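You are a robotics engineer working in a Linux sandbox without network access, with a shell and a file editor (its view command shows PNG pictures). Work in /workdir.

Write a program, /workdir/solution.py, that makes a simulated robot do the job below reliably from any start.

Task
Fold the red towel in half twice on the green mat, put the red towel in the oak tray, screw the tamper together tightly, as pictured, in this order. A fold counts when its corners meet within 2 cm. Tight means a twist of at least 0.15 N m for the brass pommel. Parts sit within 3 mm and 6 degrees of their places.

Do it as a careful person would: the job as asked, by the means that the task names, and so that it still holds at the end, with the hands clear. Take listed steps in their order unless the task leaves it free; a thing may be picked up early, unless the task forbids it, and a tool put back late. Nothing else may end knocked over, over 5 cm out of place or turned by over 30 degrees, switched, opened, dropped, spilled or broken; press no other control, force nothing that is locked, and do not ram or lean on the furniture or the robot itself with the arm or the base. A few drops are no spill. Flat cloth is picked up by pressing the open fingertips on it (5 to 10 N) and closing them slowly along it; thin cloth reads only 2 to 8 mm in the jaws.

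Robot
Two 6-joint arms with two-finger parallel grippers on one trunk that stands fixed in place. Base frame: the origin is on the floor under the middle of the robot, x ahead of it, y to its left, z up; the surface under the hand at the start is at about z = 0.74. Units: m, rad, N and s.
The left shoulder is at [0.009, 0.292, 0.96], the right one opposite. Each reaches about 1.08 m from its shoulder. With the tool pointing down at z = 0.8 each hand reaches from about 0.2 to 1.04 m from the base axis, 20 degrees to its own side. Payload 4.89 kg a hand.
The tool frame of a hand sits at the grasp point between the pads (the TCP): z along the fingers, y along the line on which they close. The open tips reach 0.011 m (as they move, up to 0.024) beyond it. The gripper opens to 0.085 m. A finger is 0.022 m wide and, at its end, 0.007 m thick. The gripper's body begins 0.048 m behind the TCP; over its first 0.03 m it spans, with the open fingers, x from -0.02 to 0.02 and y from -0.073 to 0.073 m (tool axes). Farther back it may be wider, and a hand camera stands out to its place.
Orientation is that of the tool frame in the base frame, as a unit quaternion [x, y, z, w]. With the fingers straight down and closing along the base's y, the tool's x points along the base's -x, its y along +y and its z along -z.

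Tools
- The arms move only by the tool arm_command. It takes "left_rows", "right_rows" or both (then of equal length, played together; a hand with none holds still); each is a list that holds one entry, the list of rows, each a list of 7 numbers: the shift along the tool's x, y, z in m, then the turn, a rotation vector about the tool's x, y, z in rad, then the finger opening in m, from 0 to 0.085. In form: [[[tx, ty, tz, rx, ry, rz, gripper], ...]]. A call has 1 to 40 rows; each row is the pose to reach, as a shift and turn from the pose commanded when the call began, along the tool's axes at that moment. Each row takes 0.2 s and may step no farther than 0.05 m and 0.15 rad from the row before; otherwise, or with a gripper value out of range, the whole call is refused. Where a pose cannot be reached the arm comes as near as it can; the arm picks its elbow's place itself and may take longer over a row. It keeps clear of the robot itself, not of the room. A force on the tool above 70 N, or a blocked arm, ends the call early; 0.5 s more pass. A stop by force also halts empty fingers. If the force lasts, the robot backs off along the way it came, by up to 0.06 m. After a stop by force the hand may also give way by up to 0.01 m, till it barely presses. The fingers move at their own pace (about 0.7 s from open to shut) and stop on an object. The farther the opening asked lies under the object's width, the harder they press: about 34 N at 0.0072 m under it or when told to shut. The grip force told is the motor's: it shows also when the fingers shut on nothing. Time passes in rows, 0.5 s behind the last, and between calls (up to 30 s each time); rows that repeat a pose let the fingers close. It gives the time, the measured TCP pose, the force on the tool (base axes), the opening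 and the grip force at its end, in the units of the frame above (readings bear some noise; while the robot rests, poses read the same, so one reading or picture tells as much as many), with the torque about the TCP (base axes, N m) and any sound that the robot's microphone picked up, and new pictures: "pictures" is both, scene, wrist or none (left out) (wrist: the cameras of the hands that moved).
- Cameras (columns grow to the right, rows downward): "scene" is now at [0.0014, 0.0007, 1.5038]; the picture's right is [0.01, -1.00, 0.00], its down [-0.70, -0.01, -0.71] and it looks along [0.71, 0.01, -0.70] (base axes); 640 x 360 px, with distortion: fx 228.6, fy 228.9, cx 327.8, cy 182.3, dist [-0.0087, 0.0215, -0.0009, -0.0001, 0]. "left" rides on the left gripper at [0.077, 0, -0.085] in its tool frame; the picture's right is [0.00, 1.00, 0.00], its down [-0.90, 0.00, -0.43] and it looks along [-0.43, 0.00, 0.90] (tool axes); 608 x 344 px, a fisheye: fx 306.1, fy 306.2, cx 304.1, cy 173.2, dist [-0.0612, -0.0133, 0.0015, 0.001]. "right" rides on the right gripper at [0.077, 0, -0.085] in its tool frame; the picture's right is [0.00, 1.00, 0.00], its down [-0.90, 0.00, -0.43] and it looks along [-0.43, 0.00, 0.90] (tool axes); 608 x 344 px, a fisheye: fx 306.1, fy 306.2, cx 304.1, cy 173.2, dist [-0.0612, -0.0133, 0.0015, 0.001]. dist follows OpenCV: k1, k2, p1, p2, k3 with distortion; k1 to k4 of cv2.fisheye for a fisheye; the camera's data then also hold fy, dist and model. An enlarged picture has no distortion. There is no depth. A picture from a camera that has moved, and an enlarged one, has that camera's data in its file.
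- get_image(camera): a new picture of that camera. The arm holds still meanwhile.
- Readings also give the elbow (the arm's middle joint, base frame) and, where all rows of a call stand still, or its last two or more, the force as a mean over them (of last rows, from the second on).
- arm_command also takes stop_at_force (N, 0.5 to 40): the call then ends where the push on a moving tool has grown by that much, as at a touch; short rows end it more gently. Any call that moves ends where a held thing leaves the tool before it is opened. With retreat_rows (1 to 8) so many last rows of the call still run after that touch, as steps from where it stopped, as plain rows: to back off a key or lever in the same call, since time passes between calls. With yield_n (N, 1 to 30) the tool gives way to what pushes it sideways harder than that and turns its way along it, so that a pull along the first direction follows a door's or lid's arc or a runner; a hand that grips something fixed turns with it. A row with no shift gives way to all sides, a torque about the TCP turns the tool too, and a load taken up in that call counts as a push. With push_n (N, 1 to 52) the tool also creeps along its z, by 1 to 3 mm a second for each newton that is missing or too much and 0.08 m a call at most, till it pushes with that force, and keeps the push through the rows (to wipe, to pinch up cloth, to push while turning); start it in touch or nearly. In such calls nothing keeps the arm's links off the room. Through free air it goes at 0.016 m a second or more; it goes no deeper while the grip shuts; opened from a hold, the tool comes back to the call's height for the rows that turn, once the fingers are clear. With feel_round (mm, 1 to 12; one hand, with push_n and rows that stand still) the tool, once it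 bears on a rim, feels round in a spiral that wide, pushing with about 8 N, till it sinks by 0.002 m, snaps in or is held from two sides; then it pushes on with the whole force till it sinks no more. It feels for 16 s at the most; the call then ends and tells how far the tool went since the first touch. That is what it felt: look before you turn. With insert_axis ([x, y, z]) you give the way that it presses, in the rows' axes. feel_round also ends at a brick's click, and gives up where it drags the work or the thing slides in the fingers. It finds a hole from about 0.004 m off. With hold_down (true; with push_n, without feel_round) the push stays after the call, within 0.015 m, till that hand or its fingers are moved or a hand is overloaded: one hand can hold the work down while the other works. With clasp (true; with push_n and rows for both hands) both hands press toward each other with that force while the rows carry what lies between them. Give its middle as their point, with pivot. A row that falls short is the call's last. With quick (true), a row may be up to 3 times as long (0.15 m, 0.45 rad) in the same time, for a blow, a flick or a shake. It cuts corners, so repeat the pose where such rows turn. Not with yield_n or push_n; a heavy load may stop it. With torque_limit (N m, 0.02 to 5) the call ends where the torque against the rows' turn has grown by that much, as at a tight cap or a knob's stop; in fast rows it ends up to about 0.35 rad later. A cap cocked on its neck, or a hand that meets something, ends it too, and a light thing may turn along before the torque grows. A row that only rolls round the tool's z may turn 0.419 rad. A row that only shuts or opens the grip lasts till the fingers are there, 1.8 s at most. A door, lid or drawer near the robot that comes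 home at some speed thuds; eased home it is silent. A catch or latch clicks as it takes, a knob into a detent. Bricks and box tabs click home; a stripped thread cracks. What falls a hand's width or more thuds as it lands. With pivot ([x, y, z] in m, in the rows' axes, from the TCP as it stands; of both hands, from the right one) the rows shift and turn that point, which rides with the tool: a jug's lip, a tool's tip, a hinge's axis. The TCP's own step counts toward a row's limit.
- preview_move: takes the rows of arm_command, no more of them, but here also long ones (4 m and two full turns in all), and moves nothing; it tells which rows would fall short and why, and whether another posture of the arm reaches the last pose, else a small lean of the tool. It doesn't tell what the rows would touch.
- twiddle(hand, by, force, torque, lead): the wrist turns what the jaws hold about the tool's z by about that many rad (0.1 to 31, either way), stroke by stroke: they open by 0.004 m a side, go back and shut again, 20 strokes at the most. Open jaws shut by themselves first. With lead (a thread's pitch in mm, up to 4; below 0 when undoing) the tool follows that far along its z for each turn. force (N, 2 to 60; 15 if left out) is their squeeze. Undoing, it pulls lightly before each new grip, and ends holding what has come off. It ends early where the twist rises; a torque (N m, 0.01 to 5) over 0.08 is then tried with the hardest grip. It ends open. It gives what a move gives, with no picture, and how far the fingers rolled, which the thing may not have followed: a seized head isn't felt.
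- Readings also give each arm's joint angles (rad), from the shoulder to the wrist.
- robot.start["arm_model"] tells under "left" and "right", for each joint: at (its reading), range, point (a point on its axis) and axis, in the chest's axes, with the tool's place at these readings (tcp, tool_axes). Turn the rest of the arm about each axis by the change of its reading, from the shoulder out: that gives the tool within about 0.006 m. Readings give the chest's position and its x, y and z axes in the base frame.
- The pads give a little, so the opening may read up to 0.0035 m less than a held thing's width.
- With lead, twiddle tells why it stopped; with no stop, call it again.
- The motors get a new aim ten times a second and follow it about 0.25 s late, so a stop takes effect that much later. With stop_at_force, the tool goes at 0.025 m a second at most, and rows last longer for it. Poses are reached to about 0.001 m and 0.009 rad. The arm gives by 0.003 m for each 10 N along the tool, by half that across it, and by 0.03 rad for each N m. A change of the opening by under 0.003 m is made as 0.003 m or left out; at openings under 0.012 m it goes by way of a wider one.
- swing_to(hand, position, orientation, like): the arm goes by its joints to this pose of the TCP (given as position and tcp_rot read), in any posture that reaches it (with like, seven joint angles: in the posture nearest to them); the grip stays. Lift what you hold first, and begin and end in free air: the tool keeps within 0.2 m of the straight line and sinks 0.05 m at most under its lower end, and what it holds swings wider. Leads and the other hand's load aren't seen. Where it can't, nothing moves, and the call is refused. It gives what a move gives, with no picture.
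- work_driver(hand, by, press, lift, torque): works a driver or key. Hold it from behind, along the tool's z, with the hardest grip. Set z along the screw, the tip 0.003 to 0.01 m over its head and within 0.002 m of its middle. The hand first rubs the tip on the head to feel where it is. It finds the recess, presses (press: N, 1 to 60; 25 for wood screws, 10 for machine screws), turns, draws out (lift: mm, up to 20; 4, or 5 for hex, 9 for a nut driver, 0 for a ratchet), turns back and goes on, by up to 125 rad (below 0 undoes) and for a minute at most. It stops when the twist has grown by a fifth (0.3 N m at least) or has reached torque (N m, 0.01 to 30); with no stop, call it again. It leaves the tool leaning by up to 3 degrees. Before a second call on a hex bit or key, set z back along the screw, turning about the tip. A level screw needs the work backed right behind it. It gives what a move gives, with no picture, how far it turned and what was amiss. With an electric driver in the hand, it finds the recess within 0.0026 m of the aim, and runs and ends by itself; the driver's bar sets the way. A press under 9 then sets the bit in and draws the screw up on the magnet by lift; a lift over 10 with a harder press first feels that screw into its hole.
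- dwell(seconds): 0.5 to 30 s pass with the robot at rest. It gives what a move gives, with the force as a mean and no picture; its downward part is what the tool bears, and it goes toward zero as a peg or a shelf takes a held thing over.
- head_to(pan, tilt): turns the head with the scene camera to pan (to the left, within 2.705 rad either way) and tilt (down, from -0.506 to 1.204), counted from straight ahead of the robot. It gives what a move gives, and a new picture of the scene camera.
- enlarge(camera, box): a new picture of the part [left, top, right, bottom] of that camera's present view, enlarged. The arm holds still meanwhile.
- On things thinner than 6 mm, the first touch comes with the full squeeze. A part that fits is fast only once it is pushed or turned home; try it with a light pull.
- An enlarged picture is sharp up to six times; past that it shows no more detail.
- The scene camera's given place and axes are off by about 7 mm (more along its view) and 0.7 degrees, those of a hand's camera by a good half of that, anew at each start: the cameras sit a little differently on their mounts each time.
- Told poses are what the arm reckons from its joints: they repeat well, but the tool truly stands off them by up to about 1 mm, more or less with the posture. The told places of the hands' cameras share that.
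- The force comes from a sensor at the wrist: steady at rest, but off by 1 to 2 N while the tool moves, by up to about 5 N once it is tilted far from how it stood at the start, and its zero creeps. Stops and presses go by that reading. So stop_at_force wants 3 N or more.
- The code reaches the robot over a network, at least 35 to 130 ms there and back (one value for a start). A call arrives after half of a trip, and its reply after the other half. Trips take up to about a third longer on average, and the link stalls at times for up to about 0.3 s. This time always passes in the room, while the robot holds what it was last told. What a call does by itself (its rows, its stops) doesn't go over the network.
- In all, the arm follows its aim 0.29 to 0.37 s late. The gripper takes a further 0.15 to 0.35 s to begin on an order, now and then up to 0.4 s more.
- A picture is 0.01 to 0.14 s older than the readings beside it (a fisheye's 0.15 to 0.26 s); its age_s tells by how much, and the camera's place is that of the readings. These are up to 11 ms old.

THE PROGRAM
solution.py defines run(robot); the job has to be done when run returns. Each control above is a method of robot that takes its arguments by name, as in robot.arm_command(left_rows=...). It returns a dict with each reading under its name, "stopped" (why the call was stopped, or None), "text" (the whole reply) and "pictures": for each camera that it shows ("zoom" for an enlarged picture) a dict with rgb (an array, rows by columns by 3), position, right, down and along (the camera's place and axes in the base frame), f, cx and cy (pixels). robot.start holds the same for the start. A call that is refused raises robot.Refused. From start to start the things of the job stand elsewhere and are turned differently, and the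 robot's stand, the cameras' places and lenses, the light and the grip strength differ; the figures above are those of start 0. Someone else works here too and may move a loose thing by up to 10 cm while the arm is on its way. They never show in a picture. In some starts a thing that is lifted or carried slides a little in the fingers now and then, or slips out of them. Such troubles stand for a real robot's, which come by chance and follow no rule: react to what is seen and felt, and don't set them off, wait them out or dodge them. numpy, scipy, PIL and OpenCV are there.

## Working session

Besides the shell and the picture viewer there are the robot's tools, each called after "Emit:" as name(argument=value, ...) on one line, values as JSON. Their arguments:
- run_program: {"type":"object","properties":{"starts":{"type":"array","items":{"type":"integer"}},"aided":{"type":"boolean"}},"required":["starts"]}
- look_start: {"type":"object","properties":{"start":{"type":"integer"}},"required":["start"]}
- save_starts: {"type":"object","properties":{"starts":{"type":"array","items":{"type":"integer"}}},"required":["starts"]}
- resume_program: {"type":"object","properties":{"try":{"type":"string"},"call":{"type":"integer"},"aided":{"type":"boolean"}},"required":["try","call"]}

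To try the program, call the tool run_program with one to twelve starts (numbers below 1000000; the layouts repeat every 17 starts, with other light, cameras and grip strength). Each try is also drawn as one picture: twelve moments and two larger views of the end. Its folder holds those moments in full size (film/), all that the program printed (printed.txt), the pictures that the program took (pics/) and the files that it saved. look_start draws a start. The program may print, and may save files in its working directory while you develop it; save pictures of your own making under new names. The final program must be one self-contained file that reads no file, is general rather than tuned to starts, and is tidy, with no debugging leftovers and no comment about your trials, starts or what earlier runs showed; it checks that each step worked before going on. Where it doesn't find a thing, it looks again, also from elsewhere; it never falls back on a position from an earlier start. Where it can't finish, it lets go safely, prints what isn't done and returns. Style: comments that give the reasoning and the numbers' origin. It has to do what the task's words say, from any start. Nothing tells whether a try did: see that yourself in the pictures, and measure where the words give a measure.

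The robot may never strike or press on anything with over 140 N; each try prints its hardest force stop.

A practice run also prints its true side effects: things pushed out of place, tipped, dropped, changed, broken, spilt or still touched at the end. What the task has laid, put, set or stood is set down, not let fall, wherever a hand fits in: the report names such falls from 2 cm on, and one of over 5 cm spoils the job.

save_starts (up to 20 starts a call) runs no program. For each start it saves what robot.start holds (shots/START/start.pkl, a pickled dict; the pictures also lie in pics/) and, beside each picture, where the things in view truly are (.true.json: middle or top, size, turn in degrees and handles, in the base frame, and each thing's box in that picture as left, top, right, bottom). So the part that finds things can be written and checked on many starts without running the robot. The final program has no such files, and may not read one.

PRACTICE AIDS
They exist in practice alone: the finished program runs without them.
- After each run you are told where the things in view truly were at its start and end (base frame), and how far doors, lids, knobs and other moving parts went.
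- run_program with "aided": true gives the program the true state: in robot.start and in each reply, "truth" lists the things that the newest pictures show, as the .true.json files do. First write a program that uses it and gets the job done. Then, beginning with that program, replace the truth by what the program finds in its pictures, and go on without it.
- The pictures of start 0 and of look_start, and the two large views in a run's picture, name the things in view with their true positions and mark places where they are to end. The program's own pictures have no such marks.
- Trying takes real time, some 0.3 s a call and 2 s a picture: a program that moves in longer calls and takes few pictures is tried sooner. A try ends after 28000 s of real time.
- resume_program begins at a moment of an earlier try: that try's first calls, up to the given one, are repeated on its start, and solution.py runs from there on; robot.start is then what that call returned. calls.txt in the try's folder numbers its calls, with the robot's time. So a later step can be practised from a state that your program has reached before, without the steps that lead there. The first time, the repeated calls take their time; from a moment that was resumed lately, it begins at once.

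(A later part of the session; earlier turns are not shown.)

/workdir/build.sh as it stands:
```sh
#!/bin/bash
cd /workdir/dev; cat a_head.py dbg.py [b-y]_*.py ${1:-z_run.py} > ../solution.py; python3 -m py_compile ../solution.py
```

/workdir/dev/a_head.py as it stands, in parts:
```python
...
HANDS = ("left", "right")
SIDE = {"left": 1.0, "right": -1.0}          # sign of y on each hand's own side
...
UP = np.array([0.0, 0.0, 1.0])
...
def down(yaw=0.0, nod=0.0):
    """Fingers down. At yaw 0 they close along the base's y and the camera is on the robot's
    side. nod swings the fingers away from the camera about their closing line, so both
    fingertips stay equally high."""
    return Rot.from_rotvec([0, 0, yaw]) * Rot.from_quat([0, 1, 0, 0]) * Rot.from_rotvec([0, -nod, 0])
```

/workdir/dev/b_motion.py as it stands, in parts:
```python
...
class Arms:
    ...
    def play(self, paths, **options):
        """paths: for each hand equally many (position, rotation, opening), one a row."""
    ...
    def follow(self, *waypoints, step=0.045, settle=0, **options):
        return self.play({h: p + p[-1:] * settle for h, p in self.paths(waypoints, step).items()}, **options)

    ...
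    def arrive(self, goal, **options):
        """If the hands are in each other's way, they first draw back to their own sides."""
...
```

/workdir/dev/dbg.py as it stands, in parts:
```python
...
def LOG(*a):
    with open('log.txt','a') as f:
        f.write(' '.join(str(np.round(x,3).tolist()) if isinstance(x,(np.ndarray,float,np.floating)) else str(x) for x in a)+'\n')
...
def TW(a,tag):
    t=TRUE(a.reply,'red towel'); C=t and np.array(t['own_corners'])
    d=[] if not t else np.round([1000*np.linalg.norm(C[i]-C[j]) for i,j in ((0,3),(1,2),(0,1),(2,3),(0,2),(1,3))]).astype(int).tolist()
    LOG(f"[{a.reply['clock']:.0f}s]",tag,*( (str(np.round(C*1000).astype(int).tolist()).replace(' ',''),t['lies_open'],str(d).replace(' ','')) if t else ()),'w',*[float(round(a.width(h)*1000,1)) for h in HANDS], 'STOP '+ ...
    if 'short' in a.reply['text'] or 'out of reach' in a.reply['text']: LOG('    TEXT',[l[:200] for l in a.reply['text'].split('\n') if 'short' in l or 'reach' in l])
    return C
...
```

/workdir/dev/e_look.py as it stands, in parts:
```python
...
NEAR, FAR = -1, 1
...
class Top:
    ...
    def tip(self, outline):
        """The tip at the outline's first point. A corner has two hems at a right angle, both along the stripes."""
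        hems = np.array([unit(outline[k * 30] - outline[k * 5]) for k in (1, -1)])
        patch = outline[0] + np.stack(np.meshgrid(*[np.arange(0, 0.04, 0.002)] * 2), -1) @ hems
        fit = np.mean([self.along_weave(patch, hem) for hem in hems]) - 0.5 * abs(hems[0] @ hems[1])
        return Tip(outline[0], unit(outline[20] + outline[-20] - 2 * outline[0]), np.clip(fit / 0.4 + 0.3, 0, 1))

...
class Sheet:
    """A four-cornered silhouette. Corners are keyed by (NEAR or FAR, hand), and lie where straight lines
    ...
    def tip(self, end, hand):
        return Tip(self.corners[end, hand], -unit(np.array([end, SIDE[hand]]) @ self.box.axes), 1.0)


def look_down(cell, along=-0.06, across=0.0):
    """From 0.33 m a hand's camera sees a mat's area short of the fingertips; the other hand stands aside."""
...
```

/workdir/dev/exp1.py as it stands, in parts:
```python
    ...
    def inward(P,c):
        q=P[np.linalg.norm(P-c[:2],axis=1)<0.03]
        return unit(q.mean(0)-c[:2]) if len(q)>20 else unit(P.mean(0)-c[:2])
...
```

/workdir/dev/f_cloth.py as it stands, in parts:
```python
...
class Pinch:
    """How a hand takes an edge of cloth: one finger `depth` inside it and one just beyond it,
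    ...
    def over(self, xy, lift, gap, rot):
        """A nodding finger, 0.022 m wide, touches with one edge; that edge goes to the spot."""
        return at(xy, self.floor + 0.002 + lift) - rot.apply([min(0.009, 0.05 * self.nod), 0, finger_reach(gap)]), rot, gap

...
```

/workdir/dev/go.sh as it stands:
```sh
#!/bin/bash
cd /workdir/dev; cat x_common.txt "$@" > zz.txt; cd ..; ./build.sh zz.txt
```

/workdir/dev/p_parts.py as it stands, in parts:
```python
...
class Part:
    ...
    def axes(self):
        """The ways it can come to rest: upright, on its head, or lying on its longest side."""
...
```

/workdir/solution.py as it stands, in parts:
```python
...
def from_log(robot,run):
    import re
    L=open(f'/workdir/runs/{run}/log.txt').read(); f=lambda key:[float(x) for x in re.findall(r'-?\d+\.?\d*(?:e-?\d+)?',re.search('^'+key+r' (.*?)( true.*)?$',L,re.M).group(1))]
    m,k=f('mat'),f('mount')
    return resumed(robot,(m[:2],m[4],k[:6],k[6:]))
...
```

```bash
cd /workdir; for s in 1 2 8 5 106; do echo == $s; grep -E "sheet|ironed|look|laid|MISHAP|SLIP|one hand|pinched|on mat|taut" runs/061_start$s/log.txt | awk '/sheet (0\.9[3-9]|1\.0)/{f=1} f' | head -22 | cut -c1-200; done
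```

```text
== 1
  sheet 0.991 box [246, 362] -0.0 d [246, 243] w [360, 357] [708, 197] 3 [706, -163] 5 [954, 197] 12 [949, -159] 5
[139s] ironed [[711,195,744],[708,-156,743],[952,-151,746],[945,190,758]] 0.99 [234,244,351,341,422,420] w 68.9 69.7 
[142s] look [[711,195,744],[708,-156,743],[952,-151,746],[945,190,758]] 0.99 [234,244,351,341,422,420] w 84.8 40.3 
  sheet 0.988 box [247, 361] -0.01 d [243, 241] w [361, 347] [707, 197] 4 [706, -163] 5 [950, 192] 0 [947, -155] 1
[158s] pinched [[705,178,745],[710,-142,743],[955,-140,745],[943,178,758]] 0.9 [238,245,320,318,405,396] w 2.1 2.1 
[164s] taut [[693,-109,803],[694,-95,806],[717,136,802],[671,121,810]] 0.07 [231,232,14,49,246,217] w 2.1 2.3 STOP stopped in row 3 (left hand): the force on the tool changed by as much as was asked; 
[169s] on mat [[726,-107,757],[728,-104,754],[732,142,743],[729,129,761]] 0.49 [236,246,5,22,249,233] w 2.1 2.3 
[176s] laid [[659,-112,753],[660,-107,750],[658,137,736],[651,124,754]] 0.49 [236,244,6,23,250,231] w 2.1 2.3 
[182s] look [[659,-112,754],[660,-107,751],[658,137,736],[651,124,754]] 0.5 [236,244,6,23,250,231] w 84.8 40.3 
  sheet 0.508 box [183, 253] 0.03 d [179, 183] w [251, 247] [649, 135] 14 [654, -115] 4 [828, 136] 0 [837, -111] 2
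[202s] pinched [[659,-107,758],[659,-105,757],[662,136,741],[661,122,758]] 0.5 [229,242,2,22,244,227] w 2.1 2.3 
[222s] ironed [[654,121,744],[655,120,746],[662,136,741],[658,131,752]] 0.27 [13,18,2,13,17,13] w 69.2 22.4 
[225s] look [[654,121,744],[655,120,746],[662,136,741],[658,131,752]] 0.27 [13,18,2,13,17,13] w 85.3 40.3 
  sheet 0.254 box [184, 126] -0.02 d [183, 176] w [125, 123] [652, 135] 12 [656, 9] 2 [836, 131] 1 [832, 7] 1
[247s] laid [[730,122,773],[732,120,773],[730,134,761],[734,133,771]] 0.26 [12,19,3,11,17,13] w 3.9 40.3 
[262s] laid [[760,390,775],[761,387,776],[757,400,763],[763,401,774]] 0.24 [11,19,3,13,16,14] w 3.9 40.3 
== 2
  sheet 0.998 box [252, 361] -0.05 d [249, 238] w [356, 357] [709, 219] 3 [698, -136] 2 [959, 210] 22 [937, -145] 4
[131s] ironed [[712,219,747],[699,-135,744],[938,-145,750],[930,185,757]] 0.99 [221,239,354,330,428,395] w 69.2 68.8 
[133s] look [[712,219,747],[699,-135,744],[938,-145,750],[930,185,757]] 0.99 [221,239,354,330,428,395] w 85.3 40.0 
  sheet 0.996 box [251, 362] -0.05 d [249, 239] w [355, 351] [709, 219] 3 [698, -136] 2 [958, 209] 21 [937, -141] 2
[142s] ironed [[712,219,747],[699,-135,744],[938,-145,750],[945,195,763]] 0.99 [235,239,354,340,428,412] w 69.2 40.0 
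[145s] look [[712,219,747],[699,-135,744],[938,-145,750],[945,195,763]] 0.99 [235,239,354,340,428,412] w 85.3 40.0 
  sheet 1.0 box [251, 361] -0.05 d [248, 238] w [356, 349] [708, 219] 3 [698, -136] 2 [957, 206] 3 [937, -142] 3
[161s] pinched [[708,198,746],[696,-119,745],[942,-130,749],[943,178,763]] 0.91 [236,246,317,308,403,387] w 2.0 2.0 
[167s] taut [[708,-114,811],[711,-100,797],[712,142,801],[674,104,816]] 0.09 [221,242,20,56,256,208] w 2.0 2.0 STOP stopped in row 3 (left hand): the force on the tool changed by as much as was asked;
[172s] on mat [[725,-110,746],[726,-104,743],[730,143,743],[734,124,765]] 0.49 [235,247,7,29,253,229] w 2.0 2.0 
[179s] laid [[657,-113,741],[657,-105,736],[659,141,733],[659,122,761]] 0.49 [236,246,9,34,254,228] w 2.0 2.0 
[186s] look [[657,-113,741],[657,-105,736],[659,141,733],[658,121,760]] 0.5 [235,246,9,34,254,227] w 85.3 40.0 
  sheet 0.509 box [182, 256] 0.02 d [178, 182] w [257, 246] [653, 142] 12 [655, -114] 6 [831, 137] 0 [837, -108] 12
[204s] pinched [[655,-106,759],[655,-100,758],[660,141,734],[665,119,764]] 0.49 [225,242,6,38,248,219] w 1.6 2.4 
[224s] ironed [[658,127,757],[660,123,756],[660,142,735],[659,130,757]] 0.27 [3,28,5,25,27,7] w 68.8 22.4 
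[228s] look [[658,127,757],[660,123,756],[660,142,735],[659,130,757]] 0.27 [3,28,5,25,27,7] w 84.8 40.4 
  sheet 0.257 box [185, 130] -0.04 d [174, 179] w [128, 126] [661, 142] 11 [648, 14] 5 [835, 135] 1 [828, 9] 0
[250s] laid [[733,129,768],[736,122,767],[726,137,761],[731,134,770]] 0.25 [6,19,8,11,13,13] w 4.0 40.4 
[264s] laid [[734,405,773],[736,399,771],[727,414,766],[731,410,774]] 0.25 [6,18,7,10,13,12] w 4.0 40.4 
== 8
  sheet 1.0 box [248, 362] -0.02 d [245, 245] w [357, 359] [618, 207] 3 [612, -149] 0 [863, 206] 20 [857, -152] 5
[123s] ironed [[616,204,743],[611,-148,749],[855,-146,751],[846,194,762]] 1.0 [231,244,352,340,424,415] w 69.2 69.2 
[126s] look [[616,204,743],[611,-148,749],[855,-146,751],[846,194,762]] 1.0 [231,244,352,340,424,415] w 85.1 40.3 
  sheet 0.998 box [247, 362] -0.01 d [242, 246] w [357, 353] [618, 207] 4 [611, -150] 0 [860, 200] 2 [857, -153] 3
[141s] pinched [[615,190,743],[610,-132,747],[855,-136,751],[850,176,762]] 0.93 [236,245,322,312,405,391] w 3.0 2.2 
[147s] taut [[602,-100,802],[603,-93,801],[618,143,802],[578,125,811]] 0.07 [226,236,7,45,244,220] w 3.0 2.2 STOP stopped in row 3 (right hand): the force on the tool changed by as much as was asked; 
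[152s] on mat [[624,-101,744],[624,-100,743],[625,147,743],[636,131,765]] 0.49 [233,247,1,29,248,232] w 3.0 2.2 
[160s] laid [[559,-105,742],[559,-103,741],[559,143,728],[562,127,762]] 0.48 [233,246,2,38,248,231] w 3.0 2.2 
[166s] look [[559,-105,742],[559,-103,741],[560,143,728],[562,127,762]] 0.51 [233,246,2,38,248,231] w 85.1 40.3 
  sheet 0.508 box [182, 254] 0.01 d [178, 183] w [247, 254] [554, 143] 13 [554, -103] 5 [733, 147] 2 [738, -107] 3
[188s] pinched [[558,-101,759],[559,-101,757],[561,142,732],[568,125,763]] 0.5 [226,244,2,36,245,226] w 1.9 2.2 
[210s] ironed [[560,133,753],[563,133,754],[560,143,733],[561,137,755]] 0.26 [5,23,3,23,22,5] w 69.2 22.6 
[214s] look [[560,133,753],[563,133,754],[560,143,733],[561,137,755]] 0.26 [5,23,3,23,22,5] w 85.1 40.3 
  sheet 0.251 box [184, 127] -0.02 d [174, 177] w [124, 126] [562, 143] 8 [556, 18] 2 [736, 140] 1 [733, 14] 2
[236s] laid [[641,132,774],[645,130,772],[624,114,761],[642,137,774]] 0.25 [5,29,5,32,28,8] w 4.1 40.3 
[250s] laid [[641,382,779],[644,380,779],[627,391,769],[641,387,778]] 0.26 [5,23,4,17,19,8] w 4.1 40.3 
== 5
  sheet 1.0 box [250, 364] -0.02 d [248, 249] w [362, 359] [614, 211] 3 [605, -150] 11 [863, 204] 13 [854, -155] 6
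[112s] ironed [[614,206,743],[615,-140,752],[852,-148,743],[851,194,757]] 0.99 [238,237,346,342,427,409] w 68.8 69.6 
[115s] look [[614,206,743],[615,-140,752],[852,-148,743],[851,194,757]] 0.99 [238,237,346,342,427,409] w 84.8 39.6 
  sheet 1.001 box [251, 363] -0.02 d [249, 247] w [360, 356] [614, 210] 3 [606, -149] 10 [863, 203] 4 [853, -152] 4
[124s] pinched [[614,206,743],[616,-140,752],[825,-126,754],[827,172,767]] 0.97 [217,209,346,298,394,377] w 2.4 1.9 
[129s] taut [[689,203,873],[671,-136,884],[684,-126,1100],[687,194,1101]] 0.07 [228,217,340,320,400,395] w 2.4 1.9 STOP stopped in row 4 (right hand): the force on the tool changed by as much as was a
[134s] laid [[614,228,742],[603,-118,752],[826,-124,751],[826,187,762]] 0.94 [217,223,346,311,411,378] w 2.4 1.9 
[140s] look [[614,228,742],[604,-118,752],[833,-124,743],[843,194,754]] 0.97 [232,229,346,318,415,393] w 85.2 40.0 
  sheet 0.98 box [250, 360] -0.04 d [244, 246] w [358, 354] [613, 230] 7 [596, -127] 8 [857, 213] 17 [843, -139] 13
[151s] ironed [[652,258,741],[620,-84,752],[853,-110,743],[880,229,778]] 0.97 [233,235,344,342,419,408] w 68.8 69.6 
[153s] look [[652,258,741],[620,-84,752],[853,-110,743],[884,226,750]] 0.98 [234,235,344,337,419,407] w 85.2 40.4 
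  sheet 0.984 box [251, 360] -0.11 d [247, 246] w [354, 353] [650, 259] 7 [609, -93] 10 [896, 234] 15 [854, -116] 6
[164s] ironed [[676,256,741],[626,-63,752],[856,-107,743],[910,223,748]] 0.96 [236,234,323,334,405,403] w 69.6 68.8 
[167s] look [[676,256,741],[626,-63,752],[856,-107,743],[910,223,748]] 0.96 [236,234,323,334,405,403] w 85.2 40.0 
  sheet 0.939 box [246, 355] -0.17 d [235, 243] w [334, 348] [679, 257] 5 [615, -70] 10 [913, 229] 13 [855, -113] 5
[168s] look [[676,256,741],[626,-63,752],[856,-107,743],[910,223,748]] 0.96 [236,234,323,334,405,403] w 85.2 40.0 
[185s] pinched [[676,256,741],[627,-65,752],[856,-110,743],[909,220,750]] 0.95 [236,234,325,334,408,401] w 85.2 0.0 STOP stopped in row 2 (right hand): the held thing left the tool; the commanded pose
[198s] pinched [[676,252,741],[626,-69,751],[849,-118,743],[905,210,751]] 0.92 [233,228,325,333,408,395] w 85.2 1.9 
  one hand right
[216s] look [[730,80,743],[688,-149,743],[740,-163,743],[728,128,757]] 0.39 [50,54,233,292,243,280] w 85.2 40.0 
  sheet 0.423 box [134, 336] 0.05 d [107, 134] w [351, 287] [648, 131] 9 [672, -219] 23 [755, 121] 9 [794, -162] 0
[227s] pinched [[731,81,743],[688,-149,743],[733,-154,752],[719,120,754]] 0.37 [42,46,234,274,235,271] w 2.4 7.9 
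== 106
  sheet 0.994 box [249, 362] 0.01 d [243, 235] w [354, 357] [671, 141] 2 [675, -212] 5 [914, 146] 4 [910, -210] 11
[134s] ironed [[912,141,748],[909,-199,749],[676,-209,744],[667,134,743]] 0.98 [245,233,340,343,422,412] w 69.4 68.8 
[137s] look [[912,141,748],[909,-199,749],[676,-209,744],[667,134,743]] 0.98 [245,233,340,343,422,412] w 85.1 40.0 
  sheet 1.006 box [253, 364] 0.02 d [244, 248] w [354, 359] [672, 142] 2 [676, -211] 4 [916, 146] 1 [924, -213] 17
[147s] ironed [[935,108,749],[946,-233,777],[715,-250,744],[693,92,743]] 0.98 [243,234,342,343,420,413] w 85.1 69.4 
[149s] look [[941,100,749],[947,-233,751],[715,-251,744],[698,90,743]] 0.99 [243,233,333,341,417,408] w 85.1 39.7 
  sheet 0.965 box [250, 359] 0.04 d [241, 241] w [352, 353] [701, 96] 2 [714, -255] 5 [942, 103] 2 [956, -249] 17
[150s] look [[941,100,749],[947,-233,751],[715,-251,744],[698,90,743]] 0.99 [243,233,333,341,417,408] w 85.1 39.7 
[164s] pinched [[933,95,748],[941,-229,751],[713,-242,744],[706,78,744]] 0.91 [228,228,324,320,402,387] w 1.9 39.7 
  one hand left
[181s] look [[779,-115,762],[804,-165,751],[712,-101,743],[757,-69,743]] 0.26 [54,112,57,55,71,107] w 85.1 39.7 
  sheet 0.275 box [144, 213] -0.33 d [115, 145] w [193, 197] [750, 76] 14 [698, -109] 3 [840, 4] 4 [818, -191] 26
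[189s] pinched [[776,-117,758],[791,-135,770],[712,-101,743],[755,-68,743]] 0.24 [55,90,26,54,68,81] w 1.9 2.6 
[196s] taut [[774,70,931],[735,-149,1111],[737,-16,950],[723,38,966]] 0.15 [70,209,286,58,96,237] w 1.9 2.6 STOP stopped in row 8 (left hand): the force on the tool changed by as much as was asked; th
[201s] laid [[698,58,743],[875,-137,767],[738,-9,743],[739,41,763]] 0.36 [49,189,264,54,78,224] w 1.9 2.6 
[208s] look [[700,61,743],[898,-155,748],[730,-18,743],[737,41,760]] 0.42 [45,217,293,62,85,254] w 85.1 40.3 
  sheet 0.452 box [305, 195] -0.77 d [134, 387] w [214, 192] [950, 73] 38 [757, 166] 64 [1023, -38] 108 [906, -191] 34
[217s] pinched [[733,64,754],[883,-127,762],[730,-18,743],[739,42,766]] 0.4 [26,189,243,65,83,222] w 1.9 3.2 
[224s] taut [[736,135,1101],[735,-192,1108],[732,-128,1030],[770,97,897]] 0.2 [210,101,327,264,272,360] w 1.9 1.9 STOP stopped in row 10 (left hand): the force on the tool changed by as much as was as
[229s] laid [[875,133,750],[875,-183,759],[801,-150,746],[669,103,743]] 0.54 [208,82,316,285,293,353] w 1.9 2.6 
MISHAP the towel does not lie open yet
```

```bash
cd /workdir; cat dev/mont.py; ls runs/061_start1/ | head -60; python3 - <<'E'
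import cv2,glob,numpy as np
rows=[]
for s in (114,1,2,8):
    f=sorted(glob.glob(f'runs/061_start{s}/d*_w.jpg'))
    rows.append(np.vstack([cv2.resize(cv2.imread(x),(390,260)) for x in f[:2]]))
cv2.imwrite('m.png',np.hstack(rows))
E
```

```text
import sys,cv2,numpy as np,os
def mont(files,out,cols=3,w=608):
    ims=[]
    for f in files:
        im=cv2.imread(f) if isinstance(f,str) else f
        im=cv2.resize(im,(w,int(im.shape[0]*w/im.shape[1])),interpolation=cv2.INTER_AREA if im.shape[1]>w else cv2.INTER_CUBIC)
        if isinstance(f,str): cv2.putText(im,os.path.basename(f)[:-4],(4,16),0,0.55,(0,255,255),1)
        ims.append(im)
    rows=[]
    for i in range(0,len(ims),cols):
        r=ims[i:i+cols]; h=max(x.shape[0] for x in r)
        r=[np.pad(x,((0,h-x.shape[0]),(0,0),(0,0))) for x in r]
        while len(r)<cols: r.append(r[0]*0)
        rows.append(np.hstack(r))
    cv2.imwrite(out,np.vstack(rows))
if __name__=='__main__':
    import os; mont([f for f in sys.argv[4:] if os.path.exists(f)],sys.argv[1],int(sys.argv[2]),int(sys.argv[3]))
calls.txt
d001_top.jpg
d002_sheet.jpg
d003_hang.jpg
d004_top.jpg
d005_sheet.jpg
d006_hang.jpg
d007_top.jpg
d008_sheet.jpg
d009_hang.jpg
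d010_top.jpg
d011_sheet.jpg
d012_hang.jpg
d013_top.jpg
d014_top.jpg
d015_hem.jpg
d016_top.jpg
d017_top.jpg
d018_w.jpg
d019_tray.jpg
d020_tray.jpg
d021_tray.jpg
d022_w.jpg
film
film.png
k001.png
k001.txt
k004.png
k004.txt
k007.png
k007.txt
k010.png
k010.txt
k013.png
k013.txt
k014.png
k014.txt
k016.png
k016.txt
k017.png
k017.txt
log.txt
pics
printed.txt
solution.py
```

View /workdir/m.png

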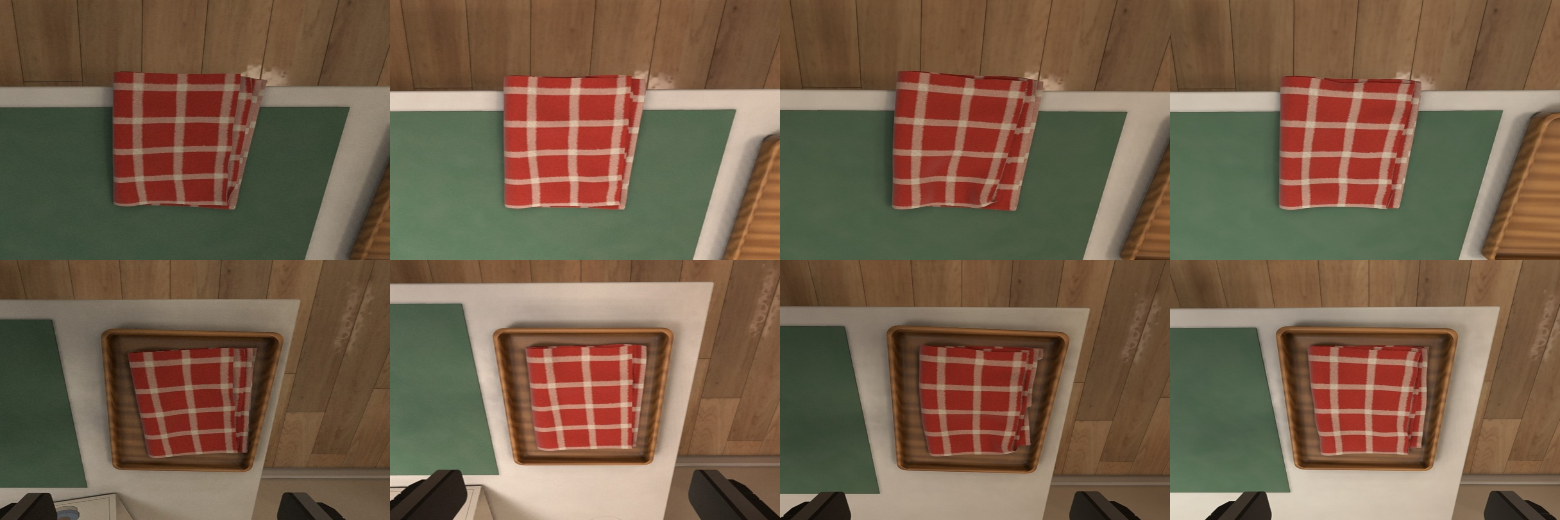

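```bash
cd /workdir; for s in 2 106 5 8; do echo == $s; grep -E "laid" runs/061_start$s/log.txt | head -5 | cut -c1-12 | tr '\n' ' '; echo; done; awk '$2>108 && $2<134' runs/061_start2/calls.txt | cut -c1-150 | head -30; head -3 runs/061_start2/calls.txt | cut -c1-200
```

```text
== 2
[40s] laid [ [86s] laid [ [115s] laid  [179s] laid  [250s] laid  
== 106
[37s] laid [ [63s] laid [ [90s] laid [ [119s] laid  [201s] laid  
== 5
[40s] laid [ [68s] laid [ [97s] laid [ [134s] laid  [239s] laid  
== 8
[39s] laid [ [70s] laid [ [107s] laid  [160s] laid  [236s] laid  
53 108.4 s arm_command
54 109.7 s arm_command
55 109.8 s get_image
56 109.9 s enlarge
57 115.2 s arm_command
58 117.0 s arm_command
59 118.3 s arm_command
60 118.5 s preview_move
61 121.6 s arm_command
62 121.7 s get_image
63 121.9 s preview_move
64 124.3 s arm_command
65 125.7 s arm_command
66 129.6 s arm_command
67 130.6 s arm_command
68 130.7 s preview_move
69 133.3 s arm_command
70 133.4 s get_image
71 133.6 s preview_move
1 5.4 s arm_command
2 8.8 s arm_command
3 12.2 s arm_command
```

```bash
cd /workdir/dev; cat > exp15.txt <<'E'
def iron2(arms, pinches, pin, arch, push=5):
    def pose(p, gap, lift, clear=0.003):
        tilt = Rot.from_rotvec(clear / (gap + 0.007) * np.array([-p.inward[1], p.inward[0], 0]))
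        return p.over(p.edge + p.inward * (pin - gap / 2), lift + clear/3, gap, tilt * down(p.yaw, p.nod))
    wide = pin - 0.009
    asked = np.r_[[0.013] * 4, np.linspace(0.013, wide, 8)[1:], wide, wide]
    clear = [0.003]*len(asked)
    if arch:
        asked = np.r_[asked, wide, wide, wide, wide-arch/2, wide-arch, wide-arch, wide-arch]; clear += [0]*7
    arms.arrive({p.hand: pose(p, asked[0], 0.05) for p in pinches})
    arms.follow({p.hand: pose(p, asked[0], 0.002) for p in pinches}, settle=1)
    arms.play({p.hand: [pose(p, reached, 0.002, c)[:2] + (gap,) for gap, reached, c in zip(asked, np.r_[asked[0], asked], clear)]
               for p in pinches}, push_n=push)
    TW(arms, 'pressed')
    arms.follow({p.hand: (arms.pos[p.hand] + 0.04 * UP, None, None) for p in pinches},settle=2)
    TW(arms, 'ironed')
def run(robot):
    cell=from_log(robot,'061_start2'); arms=cell.arms
    sheet=Sheet(look_down(cell))
    for pin,arch in ((0.07,0),(0.07,0.012),(0.07,0.02),(0.055,0.016)):
        LOG('variant',pin,arch)
        iron2(arms,[Pinch(cell, h, sheet.tip(FAR, h), SIDE[h] * sheet.box.axes[1]) for h in HANDS],pin,arch)
        sheet=Sheet(look_down(cell))
E
./go.sh exp15.txt
```

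```text
(no output)
```

Emit:
resume_program(try="runs/061_start2", call=59, aided=true)

```text
start 2: the program ran to its end; ended at 180 s after 35 calls; force stops 0; side effects: none; picture: runs/062_start2/film.png
truly, at the start (base frame, m): red towel middle [0.862, 0.061, 0.762], its own corners [[0.81, 0.041, 0.744], [0.916, -0.017, 0.745], [0.929, 0.005, 0.747], [0.796, 0.152, 0.743]], 20% lying open; green mat top [0.845, 0.005, 0.742], turned -90.0 degrees; towel tray top [0.814, 0.347, 0.746], turned -93.0 degrees; tamping disc middle [0.955, -0.303, 0.777], turned 157.0 degrees; blue levelling collar middle [0.877, -0.252, 0.745], turned -93.0 degrees; walnut tamper grip middle [0.72, -0.26, 0.758], turned -9.0 degrees; brass pommel middle [0.784, -0.312, 0.749], turned 55.0 degrees; oak tray middle [0.814, 0.347, 0.754], turned -93.0 degrees; new seal middle [0.775, -0.403, 0.745], turned -90.0 degrees; brass crown disc middle [0.755, -0.481, 0.745], turned -90.0 degrees; cracked seal middle [0.86, -0.403, 0.745], turned -90.0 degrees; knurled nut middle [0.755, -0.553, 0.748], turned -90.0 degrees
truly, at the end (base frame, m): red towel middle [0.834, 0.044, 0.743], its own corners [[0.725, 0.226, 0.746], [0.701, -0.125, 0.744], [0.935, -0.13, 0.743], [0.954, 0.212, 0.745]], 98% lying open; green mat top [0.845, 0.005, 0.742], turned -90.0 degrees; towel tray top [0.814, 0.347, 0.746], turned -93.0 degrees; tamping disc middle [0.955, -0.303, 0.777], turned 157.0 degrees; blue levelling collar middle [0.877, -0.252, 0.745], turned -93.0 degrees; walnut tamper grip middle [0.72, -0.26, 0.758], turned -9.0 degrees; brass pommel middle [0.784, -0.312, 0.749], turned 55.0 degrees; new seal middle [0.775, -0.403, 0.745], turned -90.0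 degrees; cracked seal middle [0.86, -0.403, 0.745], turned -90.0 degrees; brass crown disc middle [0.755, -0.481, 0.745], turned -90.0 degrees; knurled nut middle [0.755, -0.553, 0.748], turned -90.0 degrees; yellow tray middle [0.82, -0.66, 0.751], turned -90.0 degrees; leaflet middle [1.109, -0.57, 0.873], turned -90.0 degrees
```

```bash
cd /workdir; grep -vE "look" runs/062*/log.txt | cut -c1-200
```

```text
  sheet 0.998 box [251, 362] -0.05 d [249, 238] w [355, 359] [709, 219] 2 [698, -136] 2 [958, 212] 23 [936, -145] 5
variant 0.07 0
[130s] pressed [[712,219,747],[699,-135,744],[932,-150,744],[947,201,758]] 0.99 [236,233,354,352,430,418] w 61.6 61.6 
[131s] ironed [[712,219,747],[699,-135,744],[935,-146,751],[948,201,758]] 0.99 [237,236,354,347,428,418] w 60.8 60.8 
  sheet 1.006 box [250, 365] -0.06 d [247, 238] w [356, 352] [709, 219] 2 [698, -136] 2 [956, 207] 0 [936, -144] 2
variant 0.07 0.012
[145s] pressed [[720,223,747],[699,-129,744],[930,-132,742],[953,210,743]] 0.98 [233,231,353,343,412,424] w 48.0 48.0 
[146s] ironed [[720,223,747],[699,-129,744],[935,-137,744],[951,210,754]] 0.99 [231,236,353,348,419,423] w 47.6 48.0 STOP stopped in row 3 (left hand): the held thing left the tool; the commanded pose
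  sheet 0.987 box [247, 363] -0.06 d [241, 239] w [355, 356] [717, 224] 6 [696, -129] 3 [958, 214] 1 [935, -140] 5
variant 0.07 0.02
[160s] pressed [[724,225,746],[701,-125,744],[929,-128,743],[942,200,742]] 0.96 [219,228,351,328,408,405] w 40.4 40.8 
[161s] ironed [[724,225,746],[701,-125,744],[932,-133,749],[944,208,744]] 0.97 [221,231,351,341,414,412] w 40.0 40.4 STOP stopped in row 3 (right hand): the held thing left the tool; the commanded pos
  sheet 0.977 box [246, 361] -0.07 d [237, 234] w [354, 346] [721, 226] 6 [700, -126] 2 [958, 208] 10 [935, -138] 3
variant 0.055 0.016
[176s] pressed [[725,226,746],[701,-125,744],[930,-122,742],[949,207,743]] 0.97 [225,229,352,330,404,414] w 29.1 30.4 
[177s] ironed [[725,226,746],[701,-125,744],[935,-130,743],[954,212,745]] 0.98 [229,234,352,343,413,421] w 28.8 30.0 STOP stopped in row 3 (right hand): the held thing left the tool; the commanded pos
  sheet 0.99 box [248, 361] -0.07 d [243, 241] w [355, 350] [723, 229] 6 [701, -125] 2 [966, 213] 8 [942, -136] 10
```

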